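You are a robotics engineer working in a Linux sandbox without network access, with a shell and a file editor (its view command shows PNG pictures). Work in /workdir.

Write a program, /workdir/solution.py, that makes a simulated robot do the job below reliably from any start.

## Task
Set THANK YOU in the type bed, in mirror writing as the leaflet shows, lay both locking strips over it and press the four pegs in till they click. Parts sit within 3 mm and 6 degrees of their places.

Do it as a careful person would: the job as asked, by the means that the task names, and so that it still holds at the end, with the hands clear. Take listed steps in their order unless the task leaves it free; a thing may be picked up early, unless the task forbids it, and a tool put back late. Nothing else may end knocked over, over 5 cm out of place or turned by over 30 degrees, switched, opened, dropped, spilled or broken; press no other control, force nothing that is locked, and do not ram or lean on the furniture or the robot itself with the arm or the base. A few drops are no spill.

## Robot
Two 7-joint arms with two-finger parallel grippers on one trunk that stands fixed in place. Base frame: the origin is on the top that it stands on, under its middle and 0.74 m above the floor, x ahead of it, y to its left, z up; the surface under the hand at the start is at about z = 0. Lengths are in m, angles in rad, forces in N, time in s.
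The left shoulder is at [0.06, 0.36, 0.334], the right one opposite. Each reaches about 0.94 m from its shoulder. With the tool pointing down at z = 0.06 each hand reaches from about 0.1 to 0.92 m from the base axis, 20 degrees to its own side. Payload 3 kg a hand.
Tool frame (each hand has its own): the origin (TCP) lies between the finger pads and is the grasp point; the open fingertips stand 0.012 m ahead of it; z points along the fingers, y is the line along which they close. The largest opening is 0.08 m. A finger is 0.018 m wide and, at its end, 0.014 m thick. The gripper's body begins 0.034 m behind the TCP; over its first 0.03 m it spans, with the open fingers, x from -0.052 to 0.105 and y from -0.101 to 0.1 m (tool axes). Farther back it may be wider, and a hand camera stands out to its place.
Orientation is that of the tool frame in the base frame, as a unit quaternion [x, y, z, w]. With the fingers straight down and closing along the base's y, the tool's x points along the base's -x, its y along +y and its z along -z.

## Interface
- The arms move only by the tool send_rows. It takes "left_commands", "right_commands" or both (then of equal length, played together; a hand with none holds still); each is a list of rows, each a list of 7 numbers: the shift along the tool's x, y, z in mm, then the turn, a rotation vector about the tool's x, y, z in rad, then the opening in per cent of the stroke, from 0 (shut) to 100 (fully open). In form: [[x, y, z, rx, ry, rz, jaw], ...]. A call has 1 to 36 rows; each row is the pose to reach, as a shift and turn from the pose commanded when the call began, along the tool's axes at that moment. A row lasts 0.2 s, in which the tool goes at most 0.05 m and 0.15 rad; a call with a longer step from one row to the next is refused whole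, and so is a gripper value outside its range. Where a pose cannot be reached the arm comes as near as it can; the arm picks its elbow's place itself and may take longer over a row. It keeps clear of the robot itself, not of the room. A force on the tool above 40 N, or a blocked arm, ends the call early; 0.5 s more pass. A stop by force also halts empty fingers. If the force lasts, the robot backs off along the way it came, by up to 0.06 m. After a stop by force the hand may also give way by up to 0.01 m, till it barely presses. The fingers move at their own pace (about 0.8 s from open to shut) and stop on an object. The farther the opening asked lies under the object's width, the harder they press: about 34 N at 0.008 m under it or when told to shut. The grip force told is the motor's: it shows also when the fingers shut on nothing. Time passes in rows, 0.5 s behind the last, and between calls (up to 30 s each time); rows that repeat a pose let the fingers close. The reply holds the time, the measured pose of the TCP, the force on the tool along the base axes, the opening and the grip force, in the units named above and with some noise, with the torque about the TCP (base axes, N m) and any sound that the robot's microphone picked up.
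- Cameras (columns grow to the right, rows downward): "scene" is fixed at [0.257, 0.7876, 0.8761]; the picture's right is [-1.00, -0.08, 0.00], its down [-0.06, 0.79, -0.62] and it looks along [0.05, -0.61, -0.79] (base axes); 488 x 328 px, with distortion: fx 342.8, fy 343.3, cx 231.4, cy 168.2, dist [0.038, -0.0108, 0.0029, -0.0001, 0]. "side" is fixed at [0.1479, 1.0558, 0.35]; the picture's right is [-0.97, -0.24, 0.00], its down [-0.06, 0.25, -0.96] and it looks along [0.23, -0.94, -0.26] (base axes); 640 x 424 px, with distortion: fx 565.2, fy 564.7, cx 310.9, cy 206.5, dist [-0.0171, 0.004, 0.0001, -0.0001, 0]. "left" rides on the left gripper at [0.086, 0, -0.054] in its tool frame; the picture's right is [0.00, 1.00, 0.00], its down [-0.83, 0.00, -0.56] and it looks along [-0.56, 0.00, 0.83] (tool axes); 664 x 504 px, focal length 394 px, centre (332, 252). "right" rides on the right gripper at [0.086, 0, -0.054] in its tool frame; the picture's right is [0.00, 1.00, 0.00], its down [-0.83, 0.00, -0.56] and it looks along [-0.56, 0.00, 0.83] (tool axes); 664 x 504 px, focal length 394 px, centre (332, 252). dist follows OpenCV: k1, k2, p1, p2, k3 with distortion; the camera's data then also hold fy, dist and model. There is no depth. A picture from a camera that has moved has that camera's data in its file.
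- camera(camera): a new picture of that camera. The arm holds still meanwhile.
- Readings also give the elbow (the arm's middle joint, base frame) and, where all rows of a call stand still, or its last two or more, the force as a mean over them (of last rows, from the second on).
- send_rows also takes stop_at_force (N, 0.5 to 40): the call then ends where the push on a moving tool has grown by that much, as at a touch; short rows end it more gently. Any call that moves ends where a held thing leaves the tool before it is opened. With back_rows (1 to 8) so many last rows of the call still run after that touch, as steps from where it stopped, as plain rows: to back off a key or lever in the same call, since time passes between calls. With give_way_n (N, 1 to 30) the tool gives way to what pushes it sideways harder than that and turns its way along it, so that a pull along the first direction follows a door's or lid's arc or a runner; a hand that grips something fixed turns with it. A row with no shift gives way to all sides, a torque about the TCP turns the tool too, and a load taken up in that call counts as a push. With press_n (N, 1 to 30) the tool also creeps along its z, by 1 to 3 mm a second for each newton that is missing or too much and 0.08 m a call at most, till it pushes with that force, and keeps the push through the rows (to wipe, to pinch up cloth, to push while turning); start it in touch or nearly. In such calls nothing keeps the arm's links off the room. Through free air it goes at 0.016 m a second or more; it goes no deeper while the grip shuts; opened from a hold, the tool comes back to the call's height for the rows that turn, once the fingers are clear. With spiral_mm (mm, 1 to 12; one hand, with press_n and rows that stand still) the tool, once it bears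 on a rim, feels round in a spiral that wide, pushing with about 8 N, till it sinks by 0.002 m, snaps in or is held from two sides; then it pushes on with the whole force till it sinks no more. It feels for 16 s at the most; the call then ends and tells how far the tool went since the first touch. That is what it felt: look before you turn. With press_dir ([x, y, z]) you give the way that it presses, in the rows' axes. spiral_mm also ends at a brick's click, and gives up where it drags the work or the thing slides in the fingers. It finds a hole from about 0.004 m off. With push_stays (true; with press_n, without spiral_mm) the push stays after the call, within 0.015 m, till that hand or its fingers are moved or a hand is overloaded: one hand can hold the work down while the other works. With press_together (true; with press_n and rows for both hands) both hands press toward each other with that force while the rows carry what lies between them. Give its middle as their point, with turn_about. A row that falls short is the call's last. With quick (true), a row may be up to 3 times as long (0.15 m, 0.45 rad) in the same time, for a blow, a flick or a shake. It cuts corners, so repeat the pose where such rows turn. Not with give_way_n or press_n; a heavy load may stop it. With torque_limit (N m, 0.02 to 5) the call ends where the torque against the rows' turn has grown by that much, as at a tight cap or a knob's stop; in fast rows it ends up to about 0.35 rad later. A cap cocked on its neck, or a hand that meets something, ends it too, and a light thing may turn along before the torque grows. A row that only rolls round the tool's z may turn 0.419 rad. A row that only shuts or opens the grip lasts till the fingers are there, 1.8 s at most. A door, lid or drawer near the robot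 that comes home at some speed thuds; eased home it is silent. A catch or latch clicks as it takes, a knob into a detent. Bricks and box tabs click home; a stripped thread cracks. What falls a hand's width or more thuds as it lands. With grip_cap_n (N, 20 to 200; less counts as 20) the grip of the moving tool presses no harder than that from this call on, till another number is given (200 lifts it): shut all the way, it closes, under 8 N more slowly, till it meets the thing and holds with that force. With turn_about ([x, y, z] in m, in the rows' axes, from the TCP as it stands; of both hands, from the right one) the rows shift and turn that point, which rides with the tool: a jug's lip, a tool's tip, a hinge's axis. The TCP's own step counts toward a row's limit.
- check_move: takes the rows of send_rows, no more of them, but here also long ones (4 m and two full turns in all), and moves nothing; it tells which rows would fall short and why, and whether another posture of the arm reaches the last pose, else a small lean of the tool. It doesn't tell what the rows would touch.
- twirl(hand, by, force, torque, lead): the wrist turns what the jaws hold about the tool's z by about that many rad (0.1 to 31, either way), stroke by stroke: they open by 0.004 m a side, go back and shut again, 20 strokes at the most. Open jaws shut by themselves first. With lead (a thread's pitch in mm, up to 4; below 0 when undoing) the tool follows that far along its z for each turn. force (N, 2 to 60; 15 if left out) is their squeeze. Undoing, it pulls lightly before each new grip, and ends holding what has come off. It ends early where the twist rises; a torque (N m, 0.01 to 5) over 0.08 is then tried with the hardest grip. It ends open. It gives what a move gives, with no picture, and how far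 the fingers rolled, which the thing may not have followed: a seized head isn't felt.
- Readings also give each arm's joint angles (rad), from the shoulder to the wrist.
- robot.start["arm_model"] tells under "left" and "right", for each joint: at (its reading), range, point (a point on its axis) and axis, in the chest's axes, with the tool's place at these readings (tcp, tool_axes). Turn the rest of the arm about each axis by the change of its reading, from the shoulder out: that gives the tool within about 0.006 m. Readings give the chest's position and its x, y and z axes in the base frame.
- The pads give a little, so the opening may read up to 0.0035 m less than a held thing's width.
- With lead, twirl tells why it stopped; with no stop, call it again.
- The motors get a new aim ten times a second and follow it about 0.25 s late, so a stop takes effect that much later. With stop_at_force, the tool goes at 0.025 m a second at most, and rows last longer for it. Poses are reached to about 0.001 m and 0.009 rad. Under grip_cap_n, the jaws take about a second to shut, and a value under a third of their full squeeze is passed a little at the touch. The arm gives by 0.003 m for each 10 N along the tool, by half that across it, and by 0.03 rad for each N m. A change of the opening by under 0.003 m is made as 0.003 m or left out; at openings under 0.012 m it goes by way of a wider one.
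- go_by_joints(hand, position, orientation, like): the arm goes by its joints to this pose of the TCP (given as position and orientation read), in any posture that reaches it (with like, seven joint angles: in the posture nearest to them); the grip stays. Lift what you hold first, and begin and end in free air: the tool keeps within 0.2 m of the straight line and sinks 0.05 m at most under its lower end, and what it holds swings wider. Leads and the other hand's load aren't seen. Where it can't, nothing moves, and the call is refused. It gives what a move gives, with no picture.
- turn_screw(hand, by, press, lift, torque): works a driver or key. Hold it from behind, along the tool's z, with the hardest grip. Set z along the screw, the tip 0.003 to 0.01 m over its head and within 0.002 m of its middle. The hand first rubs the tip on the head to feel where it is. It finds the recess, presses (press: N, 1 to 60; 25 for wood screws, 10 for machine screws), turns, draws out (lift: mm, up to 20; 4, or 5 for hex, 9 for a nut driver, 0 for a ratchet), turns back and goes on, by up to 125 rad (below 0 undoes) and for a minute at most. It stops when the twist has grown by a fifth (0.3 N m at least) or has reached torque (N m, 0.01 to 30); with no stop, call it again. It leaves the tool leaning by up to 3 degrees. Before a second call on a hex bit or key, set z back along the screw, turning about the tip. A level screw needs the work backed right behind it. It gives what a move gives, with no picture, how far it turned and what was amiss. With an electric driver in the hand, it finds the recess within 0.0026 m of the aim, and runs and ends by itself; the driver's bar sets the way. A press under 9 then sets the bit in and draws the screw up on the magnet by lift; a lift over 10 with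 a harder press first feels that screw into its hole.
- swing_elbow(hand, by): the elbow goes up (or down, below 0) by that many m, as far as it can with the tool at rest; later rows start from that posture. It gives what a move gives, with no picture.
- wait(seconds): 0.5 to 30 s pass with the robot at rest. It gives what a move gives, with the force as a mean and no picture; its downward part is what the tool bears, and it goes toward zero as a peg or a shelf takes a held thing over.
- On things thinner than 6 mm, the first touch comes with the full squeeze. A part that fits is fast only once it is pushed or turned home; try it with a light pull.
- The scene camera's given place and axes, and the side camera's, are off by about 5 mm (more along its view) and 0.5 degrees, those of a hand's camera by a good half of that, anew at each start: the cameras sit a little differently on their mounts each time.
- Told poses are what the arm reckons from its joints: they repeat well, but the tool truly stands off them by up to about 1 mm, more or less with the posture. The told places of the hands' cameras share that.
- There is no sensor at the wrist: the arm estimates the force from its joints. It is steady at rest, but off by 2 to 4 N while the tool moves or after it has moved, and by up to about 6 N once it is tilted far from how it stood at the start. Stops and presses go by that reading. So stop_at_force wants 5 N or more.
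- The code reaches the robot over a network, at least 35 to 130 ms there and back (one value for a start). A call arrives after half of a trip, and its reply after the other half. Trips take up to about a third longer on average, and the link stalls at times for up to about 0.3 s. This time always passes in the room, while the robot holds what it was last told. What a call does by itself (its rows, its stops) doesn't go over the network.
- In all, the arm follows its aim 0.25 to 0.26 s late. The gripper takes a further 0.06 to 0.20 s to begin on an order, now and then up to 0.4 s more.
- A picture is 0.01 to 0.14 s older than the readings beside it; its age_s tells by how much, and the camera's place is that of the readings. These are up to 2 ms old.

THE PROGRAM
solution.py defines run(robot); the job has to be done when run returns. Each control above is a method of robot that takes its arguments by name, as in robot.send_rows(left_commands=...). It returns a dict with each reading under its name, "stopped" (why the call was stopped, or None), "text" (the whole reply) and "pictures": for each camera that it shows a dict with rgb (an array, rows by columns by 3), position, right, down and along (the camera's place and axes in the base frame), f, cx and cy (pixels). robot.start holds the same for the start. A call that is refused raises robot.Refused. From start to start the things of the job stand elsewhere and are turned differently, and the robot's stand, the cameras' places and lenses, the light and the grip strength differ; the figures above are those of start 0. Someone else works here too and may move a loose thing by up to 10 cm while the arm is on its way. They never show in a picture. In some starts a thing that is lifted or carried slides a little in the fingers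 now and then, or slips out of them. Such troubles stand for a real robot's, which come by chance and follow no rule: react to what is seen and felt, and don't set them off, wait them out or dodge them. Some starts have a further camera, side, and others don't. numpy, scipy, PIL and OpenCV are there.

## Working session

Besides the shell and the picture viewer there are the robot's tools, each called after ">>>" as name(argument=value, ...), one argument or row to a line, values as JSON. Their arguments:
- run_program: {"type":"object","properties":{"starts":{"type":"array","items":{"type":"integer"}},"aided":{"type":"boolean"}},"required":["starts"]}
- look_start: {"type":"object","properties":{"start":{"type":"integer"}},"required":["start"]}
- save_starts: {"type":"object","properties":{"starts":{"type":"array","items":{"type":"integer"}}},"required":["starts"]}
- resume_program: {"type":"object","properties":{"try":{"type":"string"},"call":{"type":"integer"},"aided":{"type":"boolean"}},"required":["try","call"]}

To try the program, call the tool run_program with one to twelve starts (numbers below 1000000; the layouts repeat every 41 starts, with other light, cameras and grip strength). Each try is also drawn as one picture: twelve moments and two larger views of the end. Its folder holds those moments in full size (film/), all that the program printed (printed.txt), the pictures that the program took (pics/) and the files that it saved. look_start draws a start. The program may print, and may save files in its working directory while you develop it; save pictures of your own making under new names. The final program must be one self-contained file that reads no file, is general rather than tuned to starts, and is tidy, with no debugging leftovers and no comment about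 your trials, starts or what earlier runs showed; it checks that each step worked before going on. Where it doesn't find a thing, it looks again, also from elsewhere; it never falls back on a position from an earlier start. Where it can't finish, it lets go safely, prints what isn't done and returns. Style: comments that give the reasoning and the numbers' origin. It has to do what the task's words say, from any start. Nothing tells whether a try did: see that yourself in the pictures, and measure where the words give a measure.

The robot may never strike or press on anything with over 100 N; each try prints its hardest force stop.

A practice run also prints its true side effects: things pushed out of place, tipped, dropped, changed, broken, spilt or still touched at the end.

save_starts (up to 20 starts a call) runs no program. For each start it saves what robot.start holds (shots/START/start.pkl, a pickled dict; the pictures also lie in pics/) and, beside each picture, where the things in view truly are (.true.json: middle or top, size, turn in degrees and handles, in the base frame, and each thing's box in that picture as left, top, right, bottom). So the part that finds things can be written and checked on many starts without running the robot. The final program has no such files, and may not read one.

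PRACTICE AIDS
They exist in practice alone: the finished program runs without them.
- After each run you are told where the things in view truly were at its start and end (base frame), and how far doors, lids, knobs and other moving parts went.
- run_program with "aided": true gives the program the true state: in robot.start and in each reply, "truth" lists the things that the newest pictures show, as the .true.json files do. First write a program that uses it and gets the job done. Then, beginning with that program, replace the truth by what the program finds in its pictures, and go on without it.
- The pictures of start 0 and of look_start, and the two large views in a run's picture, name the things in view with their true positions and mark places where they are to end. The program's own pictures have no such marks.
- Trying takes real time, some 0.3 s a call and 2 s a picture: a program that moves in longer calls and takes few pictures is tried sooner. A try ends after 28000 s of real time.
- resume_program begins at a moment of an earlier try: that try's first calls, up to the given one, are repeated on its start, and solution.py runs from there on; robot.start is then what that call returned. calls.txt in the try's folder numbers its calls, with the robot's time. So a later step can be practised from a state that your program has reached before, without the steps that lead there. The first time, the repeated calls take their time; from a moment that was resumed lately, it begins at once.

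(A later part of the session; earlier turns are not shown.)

```bash
cd /workdir; cat src/p5_job.py
```

```text
# ---------------------------------------------------------------- the job

# The three steps of the task, each a list of parts and their places in the bed.
STEPS = [[(letter, LETTER_PLACE[letter]) for letter in "THANKYOU"], list(STRIP_PLACE.items()),
         [("peg", place) for place in PEG_PLACES]]
# From 0.38 m a picture takes in 0.64 by 0.48 m; these cover what the arms can reach of the table.
SURVEY_POINTS = [(0.38, -0.45, 0), (0.15, -0.15, 0), (0.4, -0.15, 0), (0.4, 0.15, 0),
                 (0.15, 0.15, 0), (0.38, 0.47, 0)]


class Job:
    def __init__(self, robot):
        self.robot, self.reply, self.clicks = robot, robot.start, 0
        self.arms = [Arm(self, side) for side in SIDES]
        self.table = Table(stand_solids([arm.model.shoulder for arm in self.arms]))

    def call(self, control, **arguments):
        try:
            self.reply = getattr(self.robot, control)(**arguments)
        except self.robot.Refused as refusal:
            raise Setback(f"the robot refused a move: {refusal}") from refusal
        self.clicks += any(sound in str(self.reply.get("heard")) for sound in ("snap", "click"))
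        return self.reply

    # -- looking

    def first_look(self, arm, point):
        """The hand goes up and toward its own shoulder, which is safe in an unknown room,
        and turns its camera on a point of the table."""
        start = arm.model.polar(arm.pose, arm.joints)
        above = np.array([start[0], 0.34, 0.42, start[3], 0, 0])
        place = arm.model.from_polar(above)[:3, 3]
        x, y = point - place[:2]
        slant = np.arctan2(np.hypot(x, y) + 0.07, 0.5)   # the camera is 0.07 back and 0.5 up
        aimed = arm.model.polar(tool_pose(place, np.arctan2(y, x), LOOK_DOWN - slant - 0.1))
        poses = arm.model.sweep(start, above) + arm.model.sweep(above, aimed)
        arm.follow(poses)
        return arm.look()

    def look_at(self, point, distance, arms=None, pitches=(34, 15, 55, 0, 70), yaws=None):
        """A picture with this point near its middle. At a pitch of 34 degrees the camera looks
        straight down; the first pitch and yaw that give a free view are taken."""
        point = np.asarray(point, float)
        if arms is None:
            arms = sorted(self.arms, key=lambda arm: -arm.outward * point[1])
        tall = Obstacles(self.table.tall_solids())
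        for pitch, arm in itertools.product(pitches, arms):
            obstacles, hand = arm.travel_obstacles(), arm.hand()
            x, y = point[:2] - arm.model.shoulder[:2]
            for yaw in yaws or np.arctan2(y, x) + DEG * np.array([0, 45, -45, 90, -90, 135, -135]):
                tool = tool_pose(point, yaw, pitch * DEG)
                # The point is aimed a little above the picture's middle, away from the fingers.
                ray = (tool @ CAMERA_IN_TOOL)[:3, :3] @ [0, -0.12, 0.993]
                tool[:3, 3] -= distance * ray + tool[:3, :3] @ CAMERA_IN_TOOL[:3, 3]
                sight = as_spheres(point - np.arange(0.05, distance, 0.02)[:, None] * ray, 0.008)
                joints = arm.model.posture(tool)
                if (joints is None or arm.gap(obstacles, hand, tool, joints) < 0.012
                        or tall.gap(sight) < 0):
                    continue
                with suppress(Setback):
                    arm.travel(tool, keep_free=sight + [0, 0, 0, 0.04])
                    return arm.look()
        return None

    def find_work_place(self):
        """Find the bed and the leaflet, and calibrate both cameras. Returns the pictures."""
        views = []
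        for point in ((0.4, 0.05), (0.35, 0.25), (0.35, -0.2), (0.2, 0.05), (0.55, 0.05)):
            with suppress(Setback):
                views += [self.first_look(arm, point) for arm in self.arms]
                bed = best_fit(find_bed(view) for view in views)
                if bed.agreement > 0.6:
                    self.table.bed = bed.pose
                    self.table.leaflet = find_leaflet(views, bed.pose).pose
                    return views + [view for arm in self.arms for view in self.calibrate(arm, views)]
        raise Setback("the type bed was not found")

    def calibrate(self, arm, views):
        """Look at the bed from above, and from both ends of the rows as the hand will work there."""
        middle, along = self.table.bed[:3, 3] + [0, 0, BED_TOP], heading(self.table.bed)
        close = [self.look_at(middle, 0.3, [arm])]
        close += [self.look_at(middle, 0.19, [arm], (0, 15), [yaw, yaw + 0.4, yaw - 0.4])
                  for yaw in (along, along + np.pi)]
        close = [view for view in close if view]
        bed = fit_mount(arm, close + [view for view in views if view.arm is arm], self.table.bed)
        if bed.agreement < 0.65:
            arm.mount = np.eye(4)
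            raise Setback(f"the {arm.side} camera could not be calibrated")
        arm.bed = self.table.bed = bed.pose
        return close

    def note(self, view, but=None):
        """Bring the list of parts up to date from a picture; parts named `but` are left out."""
        parts = self.table.parts
        for name, pose, _, distance in sight_parts(view, self.table):
            if name == but:
                continue

            def away(part):
                return np.linalg.norm(part.pose[:2, 3] - pose[:2, 3])

            if name == "peg":
                # A block's shaded side can look like brass.
                if any(part.kind == "block" and away(part) < 0.028 for part in parts):
                    continue
                known = [part for part in parts if part.name == name and away(part) < 0.017]
            else:
                known = [part for part in parts if part.name == name]
            if not known:
                parts.append(Part(name, pose, distance))
            for part in known[:1]:
                fixed = part.placed or any(arm.held is part for arm in self.arms)
                if not fixed and (distance < part.seen_from + 0.02 or away(part) > 8 * MM):
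                    part.pose, part.seen_from = pose, distance
        return view

    def survey(self, views=()):
        """Look over all of the table that the parts can be on."""
        views = list(views)
        views += [self.look_at(point, 0.38) for point in SURVEY_POINTS]
        views = [view for view in views if view]
        self.table.leaflet = fit(views, [LEAFLET_SHAPE], self.table.leaflet, reach=8 * MM).pose
        self.table.rack = next((rack for rack in (find_rack(views[::-1]), self.table.rack)
                                if rack is not None), None)
        self.table.parts = [part for part in self.table.parts if part.placed]
        for view in views:
            self.note(view)

    def search(self, name, around=None):
        """Look for a part that has fallen or was moved: round its last place, then everywhere,
        from above and then aslant."""
        near = [] if around is None else [(*around[:2], 0)]
        looks = [(point, 0.3, (34, 15, 55, 0), None) for point in near]
        looks += [(point, 0.3, (0, 15), [yaw, yaw + 0.5, yaw - 0.5])
                  for point in near for yaw in np.arange(3) * 2 * np.pi / 3]
        looks += [(point, 0.38, pitches, None)
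                  for pitches in ((34, 15, 55, 0), (0, 60)) for point in SURVEY_POINTS]
        tried = []
        for point, distance, pitches, yaws in looks:
            view = self.look_at(point, distance, None, pitches, yaws)
            for spot in stray_spots(self.note(view, but=name), name, self.table)[:3] if view else []:
                rough = view.ground(spot, 0.02)[0]
                if any(np.linalg.norm(rough - earlier) < 0.025 for earlier in tried):
                    continue
                tried.append(rough)
                pose = self.examine(name, view, spot)
                if pose is not None:
                    self.table.parts.append(Part(name, pose, 0.2))
                    return self.table.parts[-1]
        raise Setback(f"{Part(name, None)} is nowhere to be seen")

    def examine(self, name, view, spot):
        """The pose of the part that a picture seems to show at this pixel, or None."""
        point, arms = view.ground(spot, 0.02)[0], [view.arm, view.arm.other]
        views = [view, self.look_at(point, 0.18, arms)]
        # Two pictures agree on its place only if it rests on the table as they take it to.
        plain = [sighting.pose for each in views if each for sighting in sight_parts(each, self.table)
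                 if sighting.name == name and np.linalg.norm(sighting.pose[:3, 3] - point) < 0.035]
        if len(plain) == 2 and apart(*plain)[0] < 3 * MM:
            return plain[1]
        x, y = point[:2] - view.arm.model.shoulder[:2]
        views += [self.look_at(point, 0.2, arms, (-8, 8), [yaw, yaw + 0.35, yaw - 0.35])
                  for yaw in np.arctan2(y, x) + DEG * np.array([-135, -45, 45, 135])]
        found = search_pose([each for each in views if each], name, spot, self.table)
        return found.pose if found.agreement > 0.55 else None

    def shows_set(self, view, name, place):
        """Whether the picture shows such a part at this place in the bed. One that stands 3 mm
        too high is seen about as far to the side."""
        home = self.measure_bed(view.arm, view) @ place
        if name == "peg":   # its wall mirrors the strip, but its top is plainly brass
            ring = view.project(apply(home, disc(6 * MM, [PEG_HALF])))
            brass = colour(view.sample(view.rgb, ring[None]), "brass")[0] > 0.3
            return (brass & view.clear(ring)).mean() > 0.8
        covering = [corners_of(box) for part in self.table.parts
                    if part.placed and part.kind == "block" and name in ROW_Y
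                    for box in part.solids(pad=MM)[1:]]
        found = fit([view], [SHAPES[name]], home, (0.005, 0.005, 0, 0, 0, 0.05), 2.5 * MM,
                    covering=covering)
        return found.agreement > 0.55 and apart(found.pose, home)[0] < 2.5 * MM

    def inspect(self, steps):
        """Look at the bed, from several sides if need be, and strike off what is not there."""
        doubtful = [step for step in steps if self.table.part_at(*step)]
        middle = self.table.bed[:3, 3] + [0, 0, 0.04]
        for yaw in heading(self.table.bed) + DEG * np.array([90, 0, 180, -90]):
            if view := doubtful and self.look_at(middle, 0.24, yaws=[yaw, yaw + 0.5, yaw - 0.5]):
                doubtful = [step for step in doubtful if not self.shows_set(view, *step)]
        for step in doubtful:
            self.table.parts.remove(self.table.part_at(*step))

    # -- taking and giving

    def approach(self, part, place):
        """Bring a hand over the part and measure it from there. Returns the arm and the grasp."""
        looked = None
        for _ in range(30):
            arm, grasp = Planner(self, part, place).picking()
            tool, arm.opening = part.pose @ grasp.tool, grasp.opening
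            distance, angle = apart(arm.pose, hover(tool))
            if arm is looked and distance < 8 * MM and angle < 0.25:
                if arm.allows([hover(tool), tool]):
                    return arm, grasp
                arm.failed.append(tool)
                continue
            try:
                arm.travel(hover(tool), then=[tool])
            except Setback:
                continue
            self.measure(arm.look(), part)
            looked = arm
        raise Unreachable(f"no hand gets to {part}")

    def pick(self, part, place):
        """Take the part up; returns the arm that holds it."""
        arm, grasp = self.approach(part, place)
        tool = part.pose @ grasp.tool
        arm.move(hover(tool))
        stopped = arm.move(hover(tool, MM), stop_at_force=10)
        if not stopped:
            arm.settle(tool)
        if stopped or not arm.grip(part, grasp, inverse(arm.pose) @ part.pose):
            arm.move(hover(tool))
            arm.failed.append(tool)
            if not part.on_table():
                raise Lost(part, tool[:3, 3], "was missed")
            raise Setback(f"the {arm.side} hand missed {part}")
        arm.move(hover(arm.pose), step=0.02)
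        return arm

    def measure(self, view, part):
        """Find a part again from close by."""
        expected = part.pose
        # A fallen part has just been measured from all sides, which is better than from one.
        self.note(view, but=None if part.on_table() else part.name)
        if part.pose is expected and part.on_table():
            found = fit([view], [SHAPES[part.name]], expected, reach=4 * MM)
            if found.agreement < 0.55:
                raise Lost(part, expected[:3, 3], "is no longer where it was")
            part.pose, part.seen_from = found.pose, view.distance(expected[:3, 3])

    def hand_over(self, giver, place):
        """The other hand takes the part's free end, which turns it by a right angle."""
        taker, part = giver.other, giver.held
        giving, grasp = Planner(self, part, place).meeting(giver)
        giver.travel(giving)
        pose, views = giver.pose @ giver.in_hand, []
        taker.opening = grasp.opening + 4 * MM
        taker.travel(pose @ grasp.tool @ shift(z=-0.065), [pose @ grasp.tool], make_room=False)
        for back in (0.03, 0.0):
            views.append(taker.look())
            found = fit(views, [SHAPES[part.name]], pose, (0.003,) * 3 + (0.05, 0.05, 0.001), 4 * MM,
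                        axes=pose, covering=giver.fingers())
            if found.agreement > 0.5:
                pose = found.pose
            stopped = taker.move(pose @ grasp.tool @ shift(z=-back), stop_at_force=10)
        if stopped or not taker.grip(part, grasp, inverse(taker.pose) @ pose):
            taker.move(taker.pose @ shift(z=-0.065))
            raise Setback(f"the {taker.side} hand missed {part} in the other")
        giver.release()
        giver.move(giver.pose @ shift(z=-0.07))
        return taker

    def put_down(self, arm, place):
        """Lay the held part on the table, where it can be taken anew."""
        part = arm.held
        rest = Planner(self, part, place).resting(arm)
        tool = rest @ inverse(arm.in_hand)
        arm.travel(shift(z=0.05) @ tool, [tool])
        view = self.note(arm.look())
        if arm.grasp.hold != "skew":
            self.measure_held(arm, view, over_bed=False)
        tool = rest @ inverse(arm.in_hand)
        arm.move(shift(z=6 * MM) @ tool, stop_at_force=8)
        arm.move(shift(z=-0.5 * MM) @ tool, step=1.5 * MM, stop_at_force=6)
        part.pose, part.seen_from = rest, np.inf
        arm.release()
        arm.move(hover(arm.pose))

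    # -- setting

    def measure_held(self, arm, view, over_bed=True):
        """The pads fix a part across the jaws; it can still slide and swivel between them."""
        part = arm.held
        spread = (4 * MM, 0.5 * MM, 3 * MM, 0.01, 0.12, 0.01)
        shapes = [SHAPES[part.name]] + [BLOCK_WOOD] * (part.kind == "block" and over_bed)
        fits = [fit([view], shapes, view.tool @ shift(z=slid) @ arm.in_hand, spread,
                    3 * MM, axes=view.tool) for slid in (0, 5 * MM)]
        found = best_fit(fits)
        if found.agreement > 0.5:
            arm.in_hand = inverse(view.tool) @ found.pose
        return found.agreement > 0.5

    def measure_bed(self, arm, view):
        """The bed as this picture has it: the arm's own error cancels out against it."""
        covering = [corners_of(box) for part in self.table.parts
                    if part.placed or part is arm.held
                    for box in part.solids(view.tool @ arm.in_hand if part is arm.held else None)]
        found = fit([view], BED_SHAPES, arm.bed, (MM, MM, 0, 0, 0, 0.003), 2.5 * MM,
                    covering=covering)
        return found.pose if found.agreement > 0.6 and found.seen > 60 else arm.bed

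    def set_part(self, arm, place):
        """Lower the held part into its place and let go. Returns whether it went in."""
        part, bed, clicks = arm.held, arm.bed, self.clicks
        # How far above its place a part first meets something: the pocket's rim, the tops of
        # the letters, the strip's top.
        depth = {"block": POCKET_DEPTH, "strip": BLOCK_TOP - FOOT[2], "peg": PEG_HALF}[part.kind]
        high = LETTER_TOP + 0.014 - apply(place, part.points())[:, 2].min()

        def tool(lift):
            return bed @ shift(z=lift) @ place @ inverse(arm.in_hand)

        def height():
            return arm.pose[2, 3] - tool(0)[2, 3]

        arm.travel(tool(high), [tool(0)])
        self.measure_held(arm, arm.look())
        for _ in range(3):
            arm.move(tool(depth + 3.5 * MM), stop_at_force=8)
            view = arm.look()
            self.measure_held(arm, view)
            bed = self.measure_bed(arm, view)
            arm.settle(tool(depth + 3 * MM))
            if part.kind != "peg":
                arm.move(tool(-0.5 * MM), step=1.5 * MM, stop_at_force=7)
            # The play is 0.5 mm a side, less than the aim is good for: feel for the way in.
            if height() > 2 * MM:
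                arm.send([arm.pose] * 5, press_n=28 if part.kind == "peg" else 10, spiral_mm=4,
                         press_dir=(-arm.pose[2, :3]).tolist())
            # A peg that has not clicked yet stands higher, but is held by its hole.
            if height() < (6 * MM if part.kind == "peg" else 4 * MM):
                break
        else:
            arm.move(tool(high))
            return False
        part.pose, part.placed = self.table.bed @ place, True
        arm.release(arm.grasp.width + 7 * MM)
        arm.move(shift(z=0.04) @ arm.pose, step=0.02)
        if part.kind == "peg":
            part.placed = self.clicks > clicks or self.press(arm, bed @ place @ arm.grasp.tool)
        else:
            part.placed = self.shows_set(arm.look(), part.name, place)
        if not part.placed:
            raise Lost(part, part.pose[:3, 3], "did not stay in its place")
        return True

    def press(self, arm, grasp_pose):
        """A stiff peg slides in the pads before it clicks: push on its head with the shut fingers.
        Returns whether it clicked."""
        clicks = self.clicks
        touch = shift(z=PEG_HALF + FINGER_TIP - HOLDS["peg"]["top"][0]) @ grasp_pose
        arm.opening = 0.0
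        arm.move(shift(z=0.02) @ touch)
        for force in (25, 38):
            if self.clicks == clicks:
                # The arm gives by 3 mm for each 10 N, so it aims that much deeper.
                arm.move(shift(z=-0.3 * MM * force - 2 * MM) @ touch, step=MM, stop_at_force=force)
                arm.move(shift(z=0.012) @ touch)
        arm.move(shift(z=0.04) @ touch)
        return self.clicks > clicks

    def bring(self, name, place):
        """Take one part from wherever it lies to its place."""
        table, part, lost_at, reason = self.table, None, None, None
        for arm in self.arms:
            arm.failed = []
        for _ in range(8):
            try:
                arm = next((arm for arm in self.arms if arm.held), None)
                if arm is None:
                    loose = [each for each in table.parts if each.name == name and not each.placed]
                    if lost_at is not None or not loose:
                        around, lost_at = lost_at, None
                        part = self.search(name, around)
                    elif part not in loose:
                        part = min(loose, key=lambda each: (each.troubles, each.seen_from))
                    arm = self.pick(part, place)
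                planner = Planner(self, arm.held, place)
                if arm.grasp.hold in OPPOSITE and planner.leads_on(arm, arm.grasp):
                    arm = self.hand_over(arm, place)
                turned = planner.setting(arm, arm.grasp)
                if turned is not None and self.set_part(arm, turned):
                    return
                self.put_down(arm, place)
                reason = "it did not go in"
            except Lost as lost:
                table.parts.remove(lost.part)
                lost_at, reason = lost.place, lost
            except Unreachable as setback:
                part.troubles += 1
                reason = setback
                break
            except Setback as setback:
                reason = setback
        self.empty_hands(place)
        raise Setback(f"{Part(name, None)} is not in its place: {reason}")

    def empty_hands(self, place):
        """Lay down what is still held: in a free spot, or else right under the hand."""
        for arm in self.arms:
            if arm.held:
                with suppress(Setback):
                    self.put_down(arm, place)
            if arm.held:
                with suppress(Setback):
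                    above = arm.pose
                    arm.move(shift(z=0.014 - above[2, 3]) @ above, step=5 * MM, stop_at_force=6)
                    arm.release()
                    arm.move(above)

    def do_step(self, steps):
        """What cannot be done at once is tried again after the rest, from a fresh look."""
        for attempt in range(3):
            reasons = []
            if attempt:
                self.survey()
            for name, place in steps:
                if not self.table.part_at(name, place):
                    try:
                        self.bring(name, place)
                    except Setback as setback:
                        reasons.append(str(setback))
            self.inspect(steps)
            if all(self.table.part_at(*step) for step in steps):
                return
        raise Setback("; ".join(reasons) or "a part does not stay in its place")

    def do(self):
        try:
            self.survey(self.find_work_place())
            for steps in STEPS:
                self.do_step(steps)
            print("Done: THANK YOU is set, both strips lie over it and all four pegs clicked.")
        except Setback as setback:
            missing = [str(Part(name, None)) for steps in STEPS for name, place in steps
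                       if not self.table.part_at(name, place)]
            print(f"Not done ({setback}). Still to be set: {', '.join(missing)}.")
        for arm in self.arms:
            if self.table.leaflet is not None:
                with suppress(Setback):
                    arm.park()


def run(robot):
    Job(robot).do()
```

```bash
cd /workdir; for f in build.py tail_save.py tail_log.py sum.py lg.sh resume.py lib.py feas.py plot.py truth.py; do echo "#### $f"; cat dev/$f; done; ls runs | tail -30; df -h /workdir | tail -1; nproc; free -g
```

```text
#### build.py
import sys,glob
# build.py [tail ...]
src=''.join(open(f).read() for f in sorted(glob.glob('/workdir/src/p*.py')))
for t in sys.argv[1:]: src+='\n\n'+open(t).read()
open('/workdir/solution.py','w').write(src)
#### tail_save.py
import pickle, time, sys
_look = Arm.look
_count = [0]
TAG = ['']
def look(self):
    r = self.job.robot.camera(camera=self.side)
    P = dict(r["pictures"][self.side]); P['read'] = {k: v for k, v in self.job.reply.items() if k not in ('pictures', 'truth', 'text', 'arm_model')}
    P['truth'] = r.get('truth'); P['cam'] = self.side; P['tag'] = TAG[0]; P['mount'] = self.mount.copy()
    P['held'] = self.held and (self.held.name, self.in_hand); P['bed'] = self.bed
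    self.job.truth = r.get('truth')
    _count[0] += 1
    pickle.dump(P, open('v%03d.pkl' % _count[0], 'wb'))
    v = View(r["pictures"][self.side], self); v.number = _count[0]
    return v
Arm.look = look
#### tail_log.py
import functools, traceback
np.set_printoptions(precision=1, suppress=True, linewidth=200)
_log = open('log.txt', 'w', buffering=1); _depth = [0]; _calls = [0]; _J = [None]
def _fmt(a):
    if isinstance(a, np.ndarray) and a.shape == (4, 4):
        return f"<{a[:3, 3] * 1000} {np.degrees(Rotation.from_matrix(a[:3, :3]).as_euler('ZXY'))}>"
    if isinstance(a, Part): return f"{a.name}{_fmt(a.pose)}"
    if isinstance(a, Arm): return a.side
    if isinstance(a, View): return f"view{a.number}"
    if isinstance(a, Fit): return f"Fit({_fmt(a.pose)} {a.agreement:.2f} {a.seen})"
    if isinstance(a, Grasp): return f"Grasp({a.hold} w{a.width * 1000:.0f} {_fmt(a.tool)})"
    if isinstance(a, list) and a and isinstance(a[0], tuple): return f'[{len(a)} steps]'
    if isinstance(a, (list, tuple)): return '(' + ', '.join(_fmt(x) for x in a[:5]) + ')'
    if isinstance(a, np.ndarray) and a.size > 6: return 'array'
    if isinstance(a, float): return f"{a:.4g}"
    if isinstance(a, (Job, Planner)): return ''
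    return str(a)
def L(*a): print('  ' * _depth[0] + ' '.join(map(_fmt, a)), file=_log)
def _snap(job):
    T = job.table; P = T.parts
    pickle.dump(dict(parts=[(p.name, p.pose, p.seen_from, p.placed) for p in P], bed=T.bed, leaflet=T.leaflet, rack=T.rack,
        arms=[(a.mount, a.bed, P.index(a.held) if a.held else None, a.grasp and tuple(a.grasp), a.in_hand, a.opening) for a in job.arms]), open(f'state{_calls[0]}.pkl', 'wb'))
def _restore(job, S):
    T = job.table; T.bed, T.leaflet, T.rack = S['bed'], S['leaflet'], S['rack']
    for n, pose, d, pl in S['parts']: T.parts.append(Part(n, pose, d)); T.parts[-1].placed = pl
    for a, (a.mount, a.bed, h, g, a.in_hand, a.opening) in zip(job.arms, S['arms']):
        a.held = None if h is None else T.parts[h]; a.grasp = g and Grasp(*g)
def _trace(cls, name):
    f = getattr(cls, name)
    @functools.wraps(f)
    def g(*a, **k):
        if cls is Job and name in ('bring', 'search', 'pick', 'set_part', 'hand_over', 'put_down', 'inspect'): _snap(a[0])
        L(f'#{_calls[0]}', name, *a); _depth[0] += 1; TAG[0] = name; t = time.time()
        try:
            r = f(*a, **k)
            if r is not None: L('->', r, f'{time.time() - t:.1f}s' if cls is Planner else '')
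            return r
        except BaseException as e:
            L('!!', type(e).__name__, e); raise
        finally: _depth[0] -= 1
    setattr(cls, name, g)
for _n in [n for n in vars(Job) if not n.startswith('_') and n not in ('call', 'note', 'look_at', 'do', 'first_look', 'measure_bed', 'measure_held', 'do_step', 'approach')]: _trace(Job, _n)
for _n in ('picking', 'resting', 'meeting'): _trace(Planner, _n)
for _n in ('park', 'grip'): _trace(Arm, _n)
_fit = fit
def fit(views, shapes, pose, *a, **k):
    r = _fit(views, shapes, pose, *a, **k)
    if sys._getframe(1).f_code.co_name in vars(Job):
        L('fit', views, shapes[0].colour, 'moved', (r.pose[:3, 3] - pose[:3, 3]) * 1000, np.degrees(to_twist(inverse(pose) @ r.pose)[3:]), f'{r.agreement:.2f}', r.seen)
    return r
_mh = Job.measure_held
def _measure_held(self, arm, view, **k):
    r = _mh(self, arm, view, **k); L('   in hand off grasp', to_twist(arm.in_hand @ arm.grasp.tool) * [1e3, 1e3, 1e3, 57.3, 57.3, 57.3]); return r
Job.measure_held = _measure_held
_sp = search_pose
def search_pose(views, name, spot, table):
    t = time.time(); r = _sp(views, name, spot, table); L('search_pose', [v.number for v in views][:5], name, spot, r if r.pose is not None else None, f'{time.time() - t:.1f}s')
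    pickle.dump(([v.number for v in views], name, spot, table.bed, table.leaflet, [(p.name, p.pose) for p in table.parts]), open(f'search{views[0].number}_{views[-1].number}.pkl', 'wb')); return r
class _Spy:
    def __init__(s, r): s._r = r
    def __getattr__(s, n):
        v = getattr(s._r, n)
        if n in ('start', 'Refused'): return v
        def g(**k):
            _calls[0] += 1
            r = v(**k)
            side = 'left' if 'left_commands' in k or k.get('hand') == 'left' else 'right'
            opts = {a: b for a, b in k.items() if a in ('press_n', 'spiral_mm', 'stop_at_force')}
            odd = {a[-11:]: b for a, b in r.items() if any(w in a for w in ('sound', 'heard', 'first touch', 'microphone'))}
            if n == 'check_move':
                if 'every row is in reach' not in r['text']: L(f'#{_calls[0]} check', side, len(k[side + '_commands']), r['text'].split('(')[-1][:80].replace('\n', ' '))
            elif n != 'camera' and (opts or r['stopped'] or odd or n != 'send_rows'):
                L(f'#{_calls[0]} t{r["time_s"]}', n, side, opts, np.array(r[side + '_position']) * 1000, 'F', np.array(r[side + '_contact_force']), f"w{r[side + '_grip_width'] * 1000:.1f}", odd or '', (r['stopped'] or '').split('hand): ')[-1][:60])
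            return r
        return g
_run = run
_MODEL = None
def run(robot):
    if 'arm_model' not in robot.start: robot.start['arm_model'] = pickle.loads(_MODEL)
    try: _run(_Spy(robot))
    except Exception: traceback.print_exc(file=_log); traceback.print_exc(limit=-2)
    L('END calls', _calls[0])
#### sum.py
# sum.py runs... : one screen per try: only what was out of the ordinary
import sys,re,glob
for d in sys.argv[1:]:
  for d in sorted(glob.glob(f'/workdir/runs/{d}*')):
    L=open(d+'/log.txt').read().split('\n'); out=[]; cur=''
    calls=open(d+'/calls.txt').read().strip().split('\n')[-1].split()
    print('==',d.split('/')[-1],calls[:2],open(d+'/printed.txt').read().strip()[:300])
    last=''
    for i,l in enumerate(L):
        t=l.strip(); m=re.match(r'#(\d+) (\w+) +(\w*)',t)
        if m and m[2]=='bring': cur+=f' |{m[3]}#{m[1]}'
        elif m and m[2]=='grip':
            g=re.search(r'Grasp\((\w+) w(\d+) <\[.*?\] \[(.*?)\]',t); cur+=f' {m[3][0]}{"" if g[1]=="top" else g[1][:2]}'
        elif m and m[2] in('put_down','search','press','survey','examine','empty_hands','inspect'): cur+={'put_down':'~'}.get(m[2],' '+m[2].upper()+'#'+m[1])
        elif t.startswith('!!') and t!=last: cur+=f'\n   [{t[3:110]}]'; last=t
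        elif t.startswith('-> False'): cur+=' False'
        elif 'heard' in t: cur+=' '+re.search(r"'heard': (.*?)[,}]",t)[1]
        elif ' check ' in t: cur+='x'
        elif 'spiral' in t: cur+='@'
        elif 'Traceback' in t: cur+='\n'+'\n'.join(L[-8:]); break
        elif 'send_rows' in t and re.search(r'w[\d.]+ +\S',t) and 'changed by as much' not in t: cur+='\n   {'+t[:170]+'}'
        if m: last=''
    print(cur)
#### lg.sh
#!/bin/bash
grep -vE "fit \(|picking $|-> True|send_rows .*stop_at_force': (8|10)\} .*w[0-9.]*  $" runs/$1/log.txt | cut -c1-${2:-190}
#### resume.py
import sys,base64,subprocess
# resume.py try call [tails]: builds solution.py that restores the job's state of that moment
t,c=sys.argv[1:3]
b=base64.b64encode(open(f'/workdir/runs/{t}/state{c}.pkl','rb').read()).decode()
open('/tmp/tail_state.py','w').write(f"""import base64
def _fwp(self):
    _restore(self, pickle.loads(base64.b64decode('{b}')))
    Job.survey = lambda self, views=(): setattr(Job, 'survey', _survey)
_survey = Job.survey
Job.find_work_place = _fwp
_calls[0] = {c}
""")
subprocess.run(['python','/workdir/dev/build.py','/workdir/dev/tail_save.py','/workdir/dev/tail_log.py','/tmp/tail_state.py']+sys.argv[3:])
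#### lib.py
import glob,pickle,sys,json,time
exec(compile(''.join(open(f).read() for f in sorted(glob.glob('/workdir/src/p*.py'))),'SRC','exec'))
np.set_printoptions(precision=3,suppress=True,linewidth=170)
def load(f): return pickle.load(open(f,'rb'))
class R0:
    def __init__(s,start): s.start=load(f'/workdir/shots/{start%41}/start.pkl')
def views_of(run,start,job=None,sel=None):
    job=job or Job(R0(start)); out=[]
    for f in sorted(glob.glob(run+'/v*.pkl')):
        if sel and int(f[-7:-4]) not in sel: continue
        P=load(f); job.reply=P['read']; v=View(P,job.arms[P['cam']=='right']); v.P=P; v.f=f; out.append(v)
    return job,out
def draw(view,items,scale=1):
    im=cv2.resize(np.ascontiguousarray(view.P['rgb'][...,::-1]),None,fx=scale,fy=scale,interpolation=cv2.INTER_CUBIC)
    h=cv2.resize(view.hidden.astype(np.uint8),None,fx=scale,fy=scale,interpolation=0)
    cv2.drawContours(im,cv2.findContours(h,cv2.RETR_LIST,cv2.CHAIN_APPROX_NONE)[0],-1,(255,255,0),1)
    for shapes,pose,label in items:
        loc=inverse(view.pose)@pose
        for sh in shapes:
            p,n=outline(view,sh.pieces,loc)
            for u in (view.pixels(apply(loc,p))+0.5)*scale-0.5: cv2.circle(im,tuple(np.round(np.clip(u,-1e4,1e4)).astype(int)),0 if scale<2 else 1,(255,0,0),-1)
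        u=np.clip((view.project(pose[:3,3])*scale),-1e4,1e4).astype(int)
        if label: cv2.putText(im,label,(u[0]+10,u[1]+22),0,0.45,(255,0,0),1)
    return im
def sheet(ims,cols,out='pics/m.png'):
    h=max(i.shape[0] for i in ims); w=max(i.shape[1] for i in ims)
    ims=[np.pad(i,((0,h-i.shape[0]),(0,w-i.shape[1]),(0,0))) for i in ims]
    while len(ims)%cols: ims.append(ims[0]*0)
    cv2.imwrite('/workdir/'+out,np.vstack([np.hstack(ims[k:k+cols]) for k in range(0,len(ims),cols)]))
def short(n): return n[7].upper() if 'block' in n else n.split()[0] if 'strip' in n else 'peg' if 'peg' in n else n
def prepared(run,s):
    job,V=views_of(run,s)
    job.table.bed=bed=best_fit(find_bed(v) for v in V[:4]).pose; ag=[]
    for arm in job.arms:
        vs=[v for v in V if v.arm is arm and v.clear(v.project(bed[:3,3])) and v.distance(bed[:3,3])>0.2]
        if vs: c=fit_mount(arm,vs,bed); ag.append((len(vs),round(float(c.agreement),2))); arm.bed=c.pose
    job.table.leaflet=find_leaflet(V[:2],bed).pose
    return job,V,ag
def compare(v,S):
    """rows: name, status, errors"""
    out=[]; used=set()
    for t in v.P['truth']:
        n=short(t['name'])
        if n not in SHAPES: continue
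        c=np.array(t['centre']); top=c+[0,0,0.018*(n in STROKES)]
        mid=lambda s:apply(s.pose,[0,0,0])[:2]
        near=[k for k,s in enumerate(S) if np.linalg.norm(mid(s)-c[:2])<0.015]
        if not near:
            L=t['size'][0]/2 if n in ROW_Y else 0.012; a=t['yaw']*DEG
            pts=[top+L*np.array([np.cos(a),np.sin(a),0])*k+0.013*j*np.array([-np.sin(a),np.cos(a),0]) for k in(-1,0,1) for j in(-1,1)]
            if v.clear(v.project(pts)).all(): out.append((n,'MISS',round(v.distance(c),2),0,0,0,c))
            continue
        s=S[near[0]]; used.add(near[0])
        if n=='peg': z=s.pose[:3,2]; dy=wrap(2*(np.arctan2(z[1],z[0])-t['yaw']*DEG))/2
        else:
            dy=wrap(heading(s.pose)-t['yaw']*DEG)
            if n in HALF_TURN_ALIKE: dy=wrap(2*dy)/2
        out.append((n,'ok' if s.name==n else 'WRONG '+s.name,round(s.distance,2),round(float(s.agreement),2),round(float(np.linalg.norm(mid(s)-c[:2])*1000),1),round(float(dy/DEG),1),c))
    for k,s in enumerate(S):
        if k not in used: out.append((s.name,'FALSE',round(s.distance,2),round(float(s.agreement),2),0,0,s.pose[:3,3]))
    return out
def saved(run,ks,start=None):
    """views with the mount they had"""
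    start=int(run.split('start')[-1]); out=[]
    for k in ks:
        job,(v,)=views_of(run,start,sel=[k]); v.arm.mount=v.P['mount']; v.number=k; out.append(v)
    return out
def crop(v,items,centre,size=0.03,out=300,text=''):
    c=v.project(centre); r=size*v.focal/v.distance(centre); sc=out/(2*r)
    M=np.array([[sc,0,-(c[0]-r)*sc],[0,sc,-(c[1]-r)*sc]])
    im=cv2.warpAffine(np.ascontiguousarray(v.P['rgb'][...,::-1]),M,(out,out),flags=cv2.INTER_CUBIC)
    h=cv2.warpAffine(v.hidden.astype(np.uint8),M,(out,out),flags=0)
    cv2.drawContours(im,cv2.findContours(h,cv2.RETR_LIST,cv2.CHAIN_APPROX_NONE)[0],-1,(255,255,0),1)
    for shapes,pose in items:
        loc=inverse(v.pose)@pose
        for sh in shapes:
            p,n,e,f=find_edges(v,sh,loc,2,v.hidden)
            u=v.pixels(apply(loc,p)); miss=abs(((u-e)*n).sum(1))
            for a,m,ff in zip(u@M[:,:2].T+M[:,2],miss,f): cv2.circle(im,tuple(np.round(a).astype(int)),1,(255,0,0) if ff and m<max(1,0.35e-3*v.focal/v.distance(centre)) else (0,255,255),-1)
    cv2.putText(im,text,(3,14),0,0.5,(255,255,255),1)
    return im
def restored(run,call,view):
    """job with the state of that call and the readings of that view"""
    job,(v,)=views_of(run,int(run.split('start')[-1]),sel=[view]); S=load(f'{run}/state{call}.pkl')
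    T = job.table; T.bed, T.leaflet, T.rack = S['bed'], S['leaflet'], S['rack']
    for n, pose, d, pl in S['parts']: T.parts.append(Part(n, pose, d)); T.parts[-1].placed = pl
    for a, (a.mount, a.bed, h, g, a.in_hand, a.opening) in zip(job.arms, S['arms']):
        a.held = None if h is None else T.parts[h]; a.grasp = g and Grasp(*g)
    return job,v
def tags(run):
    return [(int(f[-7:-4]),P['tag'],P['cam'],P['read']['time_s']) for f in sorted(glob.glob(run+'/v*.pkl')) for P in [load(f)]]
#### feas.py
exec(open('dev/lib.py').read()); exec(open('dev/truth.py').read())
B=load('dev/beds.pkl')
B[0]=(flat(0.26,0.15,-np.pi/2),B[0][1])
def setup(s,flip=0):
    job=Job(R0(s)); T=job.table; T.bed,T.leaflet=B[s]
    for a in job.arms: a.bed=T.bed
    for t in things(s):
        n=short(t['name'])
        if n not in SHAPES: continue
        x,y,_=t['centre']; yaw=t['yaw']*DEG
        T.parts.append(Part(n,flat(x,y,yaw+flip*np.pi,0.009)@turn('y',np.pi/2) if n=='peg' else flat(x,y,yaw),0.3))
    return job
class FakeArm(Arm):
    pose=property(lambda s:s.at); width=property(lambda s:s.grasp.width)
def play(s,flip=0):
    job=setup(s,flip); T=job.table; out=[]
    for a in job.arms: a.__class__=FakeArm
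    for name,place in sum(STEPS,[]):
        loose=[p for p in T.parts if p.name==name and not p.placed]
        if not loose: out.append(name+':none'); continue
        part=loose[0]; txt=name[:2]+':'
        try:
            for _ in range(3):
                pl=Planner(job,part,place); arm,g=pl.picking(); tool=part.pose@g.tool
                arm.at=tool; arm.held=part; arm.grasp=g; arm.in_hand=inverse(g.tool)
                txt+=arm.side[0]+{'top':'','skew':'SKEW'}.get(g.hold,g.hold[0].upper())+(f'{tool_angles(tool)[1]/DEG:+.0f}' if abs(tool_angles(tool)[1])>.02 else '')+(f'r{tool_angles(tool)[2]/DEG:+.0f}' if abs(tool_angles(tool)[2])>.02 else '')+'*'*int(pl.cramped(tool))
                if g.hold in OPPOSITE and pl.leads_on(arm,g):
                    giving,g=pl.meeting(arm); arm.held=None; arm=arm.other; arm.held=part; arm.grasp=g; arm.in_hand=inverse(g.tool); arm.at=giving; txt+='>'
                if pl.setting(arm,g) is not None: break
                part.pose=pl.resting(arm); arm.held=None; txt+='~'
            else: raise Setback('loop')
        except Setback as e: txt+=f' !!!{e}!!!'
        for a in job.arms: a.held=None
        part.pose=T.bed@place; part.placed=True
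        if len(txt)>len(name[:2])+2 and txt[3:] not in('lL>','rL>'): out.append(txt)
    return out
if __name__=='__main__':
  for s in map(int,sys.argv[2:]) if len(sys.argv)>2 else range(41):
    t=time.time(); print(s,' '.join(play(s,int(sys.argv[1]))),f'{time.time()-t:.0f}s',flush=True)
#### plot.py
exec(open('dev/feas.py').read().split("if __name__")[0])
def plot(job,txt=''):
    T=job.table; im=np.full((420,520,3),255,np.uint8)
    px=lambda p:np.c_[260-p[:,1]*400,340-p[:,0]*400].astype(np.int32)
    for b in T.solids():
        c=corners_of(b)
        if np.ptp(c[:,0])>1 or np.ptp(c[:,1])>1: continue
        if b.pad>0.03: cv2.circle(im,tuple(px(b.pose[None,:3,3])[0]),int(b.pad*400),(0,0,0)); continue
        cv2.polylines(im,[cv2.convexHull(px(c))],True,(120,120,120))
    for p in T.parts:
        if p.name in STROKES: cv2.putText(im,p.name,tuple(px(p.pose[None,:3,3])[0]+[5,-5]),0,0.4,(0,0,255))
    cv2.putText(im,txt,(5,15),0,0.6,(0,0,0)); return im
if __name__=='__main__': sheet([plot(setup(int(s)),s) for s in sys.argv[1:]],3)
#### truth.py
import json,glob,numpy as np
def things(s):
    T={}
    for f in glob.glob(f'/workdir/shots/{s}/pics/*.true.json'):
        for t in json.load(open(f))['things']:
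            T[(t['name'],tuple(t.get('centre',t.get('top',[]))))]=t
    return list(T.values())
002_start1
005_start0
006_start0
007_start0
008_start0
009_start1
009_start19
010_start12
010_start19
010_start2
010_start21
010_start3
010_start5
010_start6
010_start9
011_start21
012_start0
013_start0
014_start0
015_start0
015_start1
016_start1
017_start3
018_start3
019_start3
020_start0
020_start1
020_start19
020_start38
/dev/vda        252G  2.6G   79G   4% /
2
               total        used        free      shared  buff/cache   available
Mem:               3           0           3           0           0           3
Swap:              0           0           0
```

```bash
cd /workdir; sed -n 300,326p src/p3_vision.py; python dev/sum.py 020; ls runs/020_start19 | head -20; ls shots | wc -l
```

```text
def best_fit(fits):
    return max(fits, key=lambda fit: fit.agreement, default=Fit(None, 0.0, 0))


def fit_bed_near(view, bed):
    """The rows of pockets have many false fits, so several starts are tried."""
    starts = ((0, 0), (-0.01, 0), (0.01, 0), (0, -0.01), (0, 0.01))
    return best_fit(fit([view], BED_SHAPES, bed @ shift(x, y), reach=8 * MM) for x, y in starts)


def fit_mount(arm, views, bed):
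    """The camera's mount (off by some 3 mm and 0.3 degrees) and the bed's pose, together."""
    def placing(numbers, view):
        return (inverse(view.told @ arm.mount @ from_twist(numbers[:6]))
                @ bed @ from_twist(numbers[6:]))

    def misses(numbers):
        return np.concatenate([numbers / spread] + [
            (view.pixels(apply(placing(numbers, view), sockets)) - seen).ravel() / 2
            for view, seen in sightings])

    # First so that the bed lies where each picture alone has it, then edge by edge.
    spread = np.array([4 * MM] * 3 + [0.008] * 3 + [0.01, 0.01, 0.3 * MM, 0.001, 0.001, 0.05])
    sockets = np.array([place[:3, 3] for place in PEG_PLACES])
    sightings = [(view, view.project(apply(fit_bed_near(view, bed).pose, sockets)))
                 for view in views]
    rough = least_squares(misses, np.zeros(12), x_scale=spread, loss="soft_l1").x
== 020_start0 ['635', '938.6'] Done: THANK YOU is set, both strips lie over it and all four pegs clicked.
 SURVEY#28 |T#50 l |H#73 l@ |A#97 l |N#122 r |K#149 r@ |Y#175 l~ r@ |O#225 l~ r@ |U#275 r~ r@ INSPECT#318 |long#324 r |short#354 r INSPECT#377 |peg#384 lsk
   {#396 t561.0 send_rows left {} [343.4 221.6  65.4] F [-0.2 -2.1 -2.1] w0.0  the held thing left the tool; the commanded pose is now the}
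   [Lost a peg slipped out of the left hand] SEARCH#397 EXAMINE#400 llo r 'snap' |peg#440 lup~ rlo l 'snap' |peg#503 llo r 'snap' |peg#545xxxx lsk~ llo r 'snap' INSPECT#626
== 020_start1 ['705', '1144.8'] Done: THANK YOU is set, both strips lie over it and all four pegs clicked.
 SURVEY#26 |T#50 l |H#72 r@ |A#101 l~ l |N#147 r@ |K#174 SEARCH#174 EXAMINE#194 EXAMINE#216 l False
   [Lost block K was missed] SEARCH#229 EXAMINE#232 l~ r |Y#286 r |O#307 r@ |U#334 l~ r INSPECT#385 |long#393 l |short#417 r INSPECT#445 |peg#452 llo r 'snap' |peg#492 lup~ llo r 'snap' |peg#555 lup~ llo r 'snap' |peg#619 rlo l 'snap' INSPECT#696
== 020_start19 ['1242', '1928.5'] Not done (a peg is not in its place: the right hand has no free way to [0.3 0.2 0.1]). Still to be set: a peg.
 SURVEY#31 |T#49 l@ |H#73 l~ l |A#114 l |N#135 r@ |K#162 l |Y#188 r |O#213 r@ |U#237xxxx r~ r@ INSPECT#291 |long#297 l~
   {#320 t428.3 send_rows left {} [307.1 373.5  17.5] F [-1.1  4.1  1.3] w38.4  the force on the tool passed its limit at 40 N (the readings} r |short#349
   [Lost the short strip is no longer where it was] SEARCH#352 EXAMINE#359
   [Lost the short strip is no longer where it was] SEARCH#369 EXAMINE#375
   [Lost the short strip is no longer where it was] SEARCH#384 EXAMINE#390
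   [Lost the short strip is no longer where it was] SEARCH#399 EXAMINE#405
   [Lost the short strip is no longer where it was] SEARCH#414 EXAMINE#420
   [Lost the short strip is no longer where it was] SEARCH#429 EXAMINE#435
   [Lost the short strip is no longer where it was] SEARCH#444 EXAMINE#450
   [Lost the short strip is no longer where it was] EMPTY_HANDS#459
   [Setback the short strip is not in its place: the short strip is no longer where it was] INSPECT#459 |short#483
   [Lost the short strip is no longer where it was] SEARCH#486 EXAMINE#491
   [Lost the short strip is no longer where it was] SEARCH#500 EXAMINE#506 r INSPECT#535 |peg#541 lup~ llo r 'snap' |peg#612xxxxxxxx rup~ llo r 'snap' |peg#681
   [Unreachable no hand gets to a peg] EMPTY_HANDS#864
   [Setback a peg is not in its place: no hand gets to a peg] |peg#864 rsk~
   [Setback the right hand has no free way to [0.4 0.3 0.1]]~ llo r
   [Setback the right hand has no free way to [0.2 0.1 0.1]]
   [Setback the right hand has no free way to [0.2 0.1 0.1]]
   [Setback the right hand has no free way to [0.2 0.1 0.1]]
   [Setback the right hand has no free way to [0.2 0.1 0.1]]
   [Setback the right hand has no free way to [0.2 0.1 0.1]]
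   [Setback the right hand has no free way to [0.2 0.1 0.1]] EMPTY_HANDS#912~
   [Setback the right hand has no free way to [0.4 0.  0.1]]
   [Setback a peg is not in its place: the right hand has no free way to [0.2 0.1 0.1]] INSPECT#915 |peg#940 lsk~ llo r
   [Setback the right hand has no free way to [0.3 0.2 0.1]]
   [Setback the right hand has no free way to [0.3 0.2 0.1]]
   [Setback the right hand has no free way to [0.3 0.2 0.1]]
   [Setback the right hand has no free way to [0.3 0.2 0.1]]
   [Setback the right hand has no free way to [0.3 0.2 0.1]]
   [Setback the right hand has no free way to [0.3 0.2 0.1]]~ EMPTY_HANDS#994
   [Setback a peg is not in its place: it did not go in] |peg#994 lbo rup~
   [Setback the right hand has no free way to [ 0.3 -0.   0.1]]~
   [Setback the right hand has no free way to [ 0.3 -0.   0.1]]~
   [Setback the right hand has no free way to [ 0.3 -0.   0.1]]~ llo r
   [Setback the right hand has no free way to [0.2 0.1 0.1]] 'snap' INSPECT#1072xxxx |peg#1098
   [Lost a peg was missed] SEARCH#1105 EXAMINE#1108 lbo False
   [Lost a peg was missed] SEARCH#1138 EXAMINE#1141 lbo False
   [Lost a peg was missed] SEARCH#1170 EXAMINE#1173 lbo False
   [Lost a peg was missed] SEARCH#1203 EXAMINE#1206 llo r
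   [Setback the right hand has no free way to [0.3 0.2 0.1]]
   [Setback the right hand has no free way to [0.3 0.2 0.1]]
   [Setback the right hand has no free way to [0.3 0.2 0.1]]
   [Setback the right hand has no free way to [0.3 0.2 0.1]] EMPTY_HANDS#1231~
   [Setback the right hand has no free way to [0.4 0.  0.1]]
   [Setback a peg is not in its place: the right hand has no free way to [0.3 0.2 0.1]] INSPECT#1234
== 020_start38 ['881', '1305.2'] Done: THANK YOU is set, both strips lie over it and all four pegs clicked.
 SURVEY#31 |T#52 l~ l |H#93 SEARCH#93 EXAMINE#97 lsk False
   [Lost block H was missed] SEARCH#115 EXAMINE#124 r~xxxxxxxx l~ l@ |A#204 r |N#234 l@ |K#268 r~ l@ |Y#316 l@ |O#340 l@ |U#362 rsk~xxxxxxxx l~ l@ INSPECT#443 |long#450 l |short#479 r INSPECT#506 |peg#509 llo r 'snap' |peg#552 rlo l 'snap' |peg#587 rlo l 'snap' |peg#627 rbo lup~ llo r False
   [Setback the right hand missed a peg in the other] r False
   [Setback the right hand missed a peg in the other] r False
   [Setback the right hand missed a peg in the other] r False
   [Setback the right hand missed a peg in the other] r False
   [Setback the right hand missed a peg in the other] r False
   [Setback the right hand missed a peg in the other] r False
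   [Setback the right hand missed a peg in the other] EMPTY_HANDS#755~
   [Setback a peg is not in its place: the right hand missed a peg in the other] INSPECT#764 |peg#794 lbo rup~ rlo l 'snap' INSPECT#869
calls.txt
film.png
log.txt
printed.txt
search170_175.pkl
search177_182.pkl
search184_189.pkl
solution.py
state1009.pkl
state102.pkl
state1021.pkl
state1033.pkl
state1047.pkl
state1058.pkl
state1072.pkl
state1098.pkl
state1105.pkl
state1125.pkl
state1138.pkl
state114.pkl
45
```

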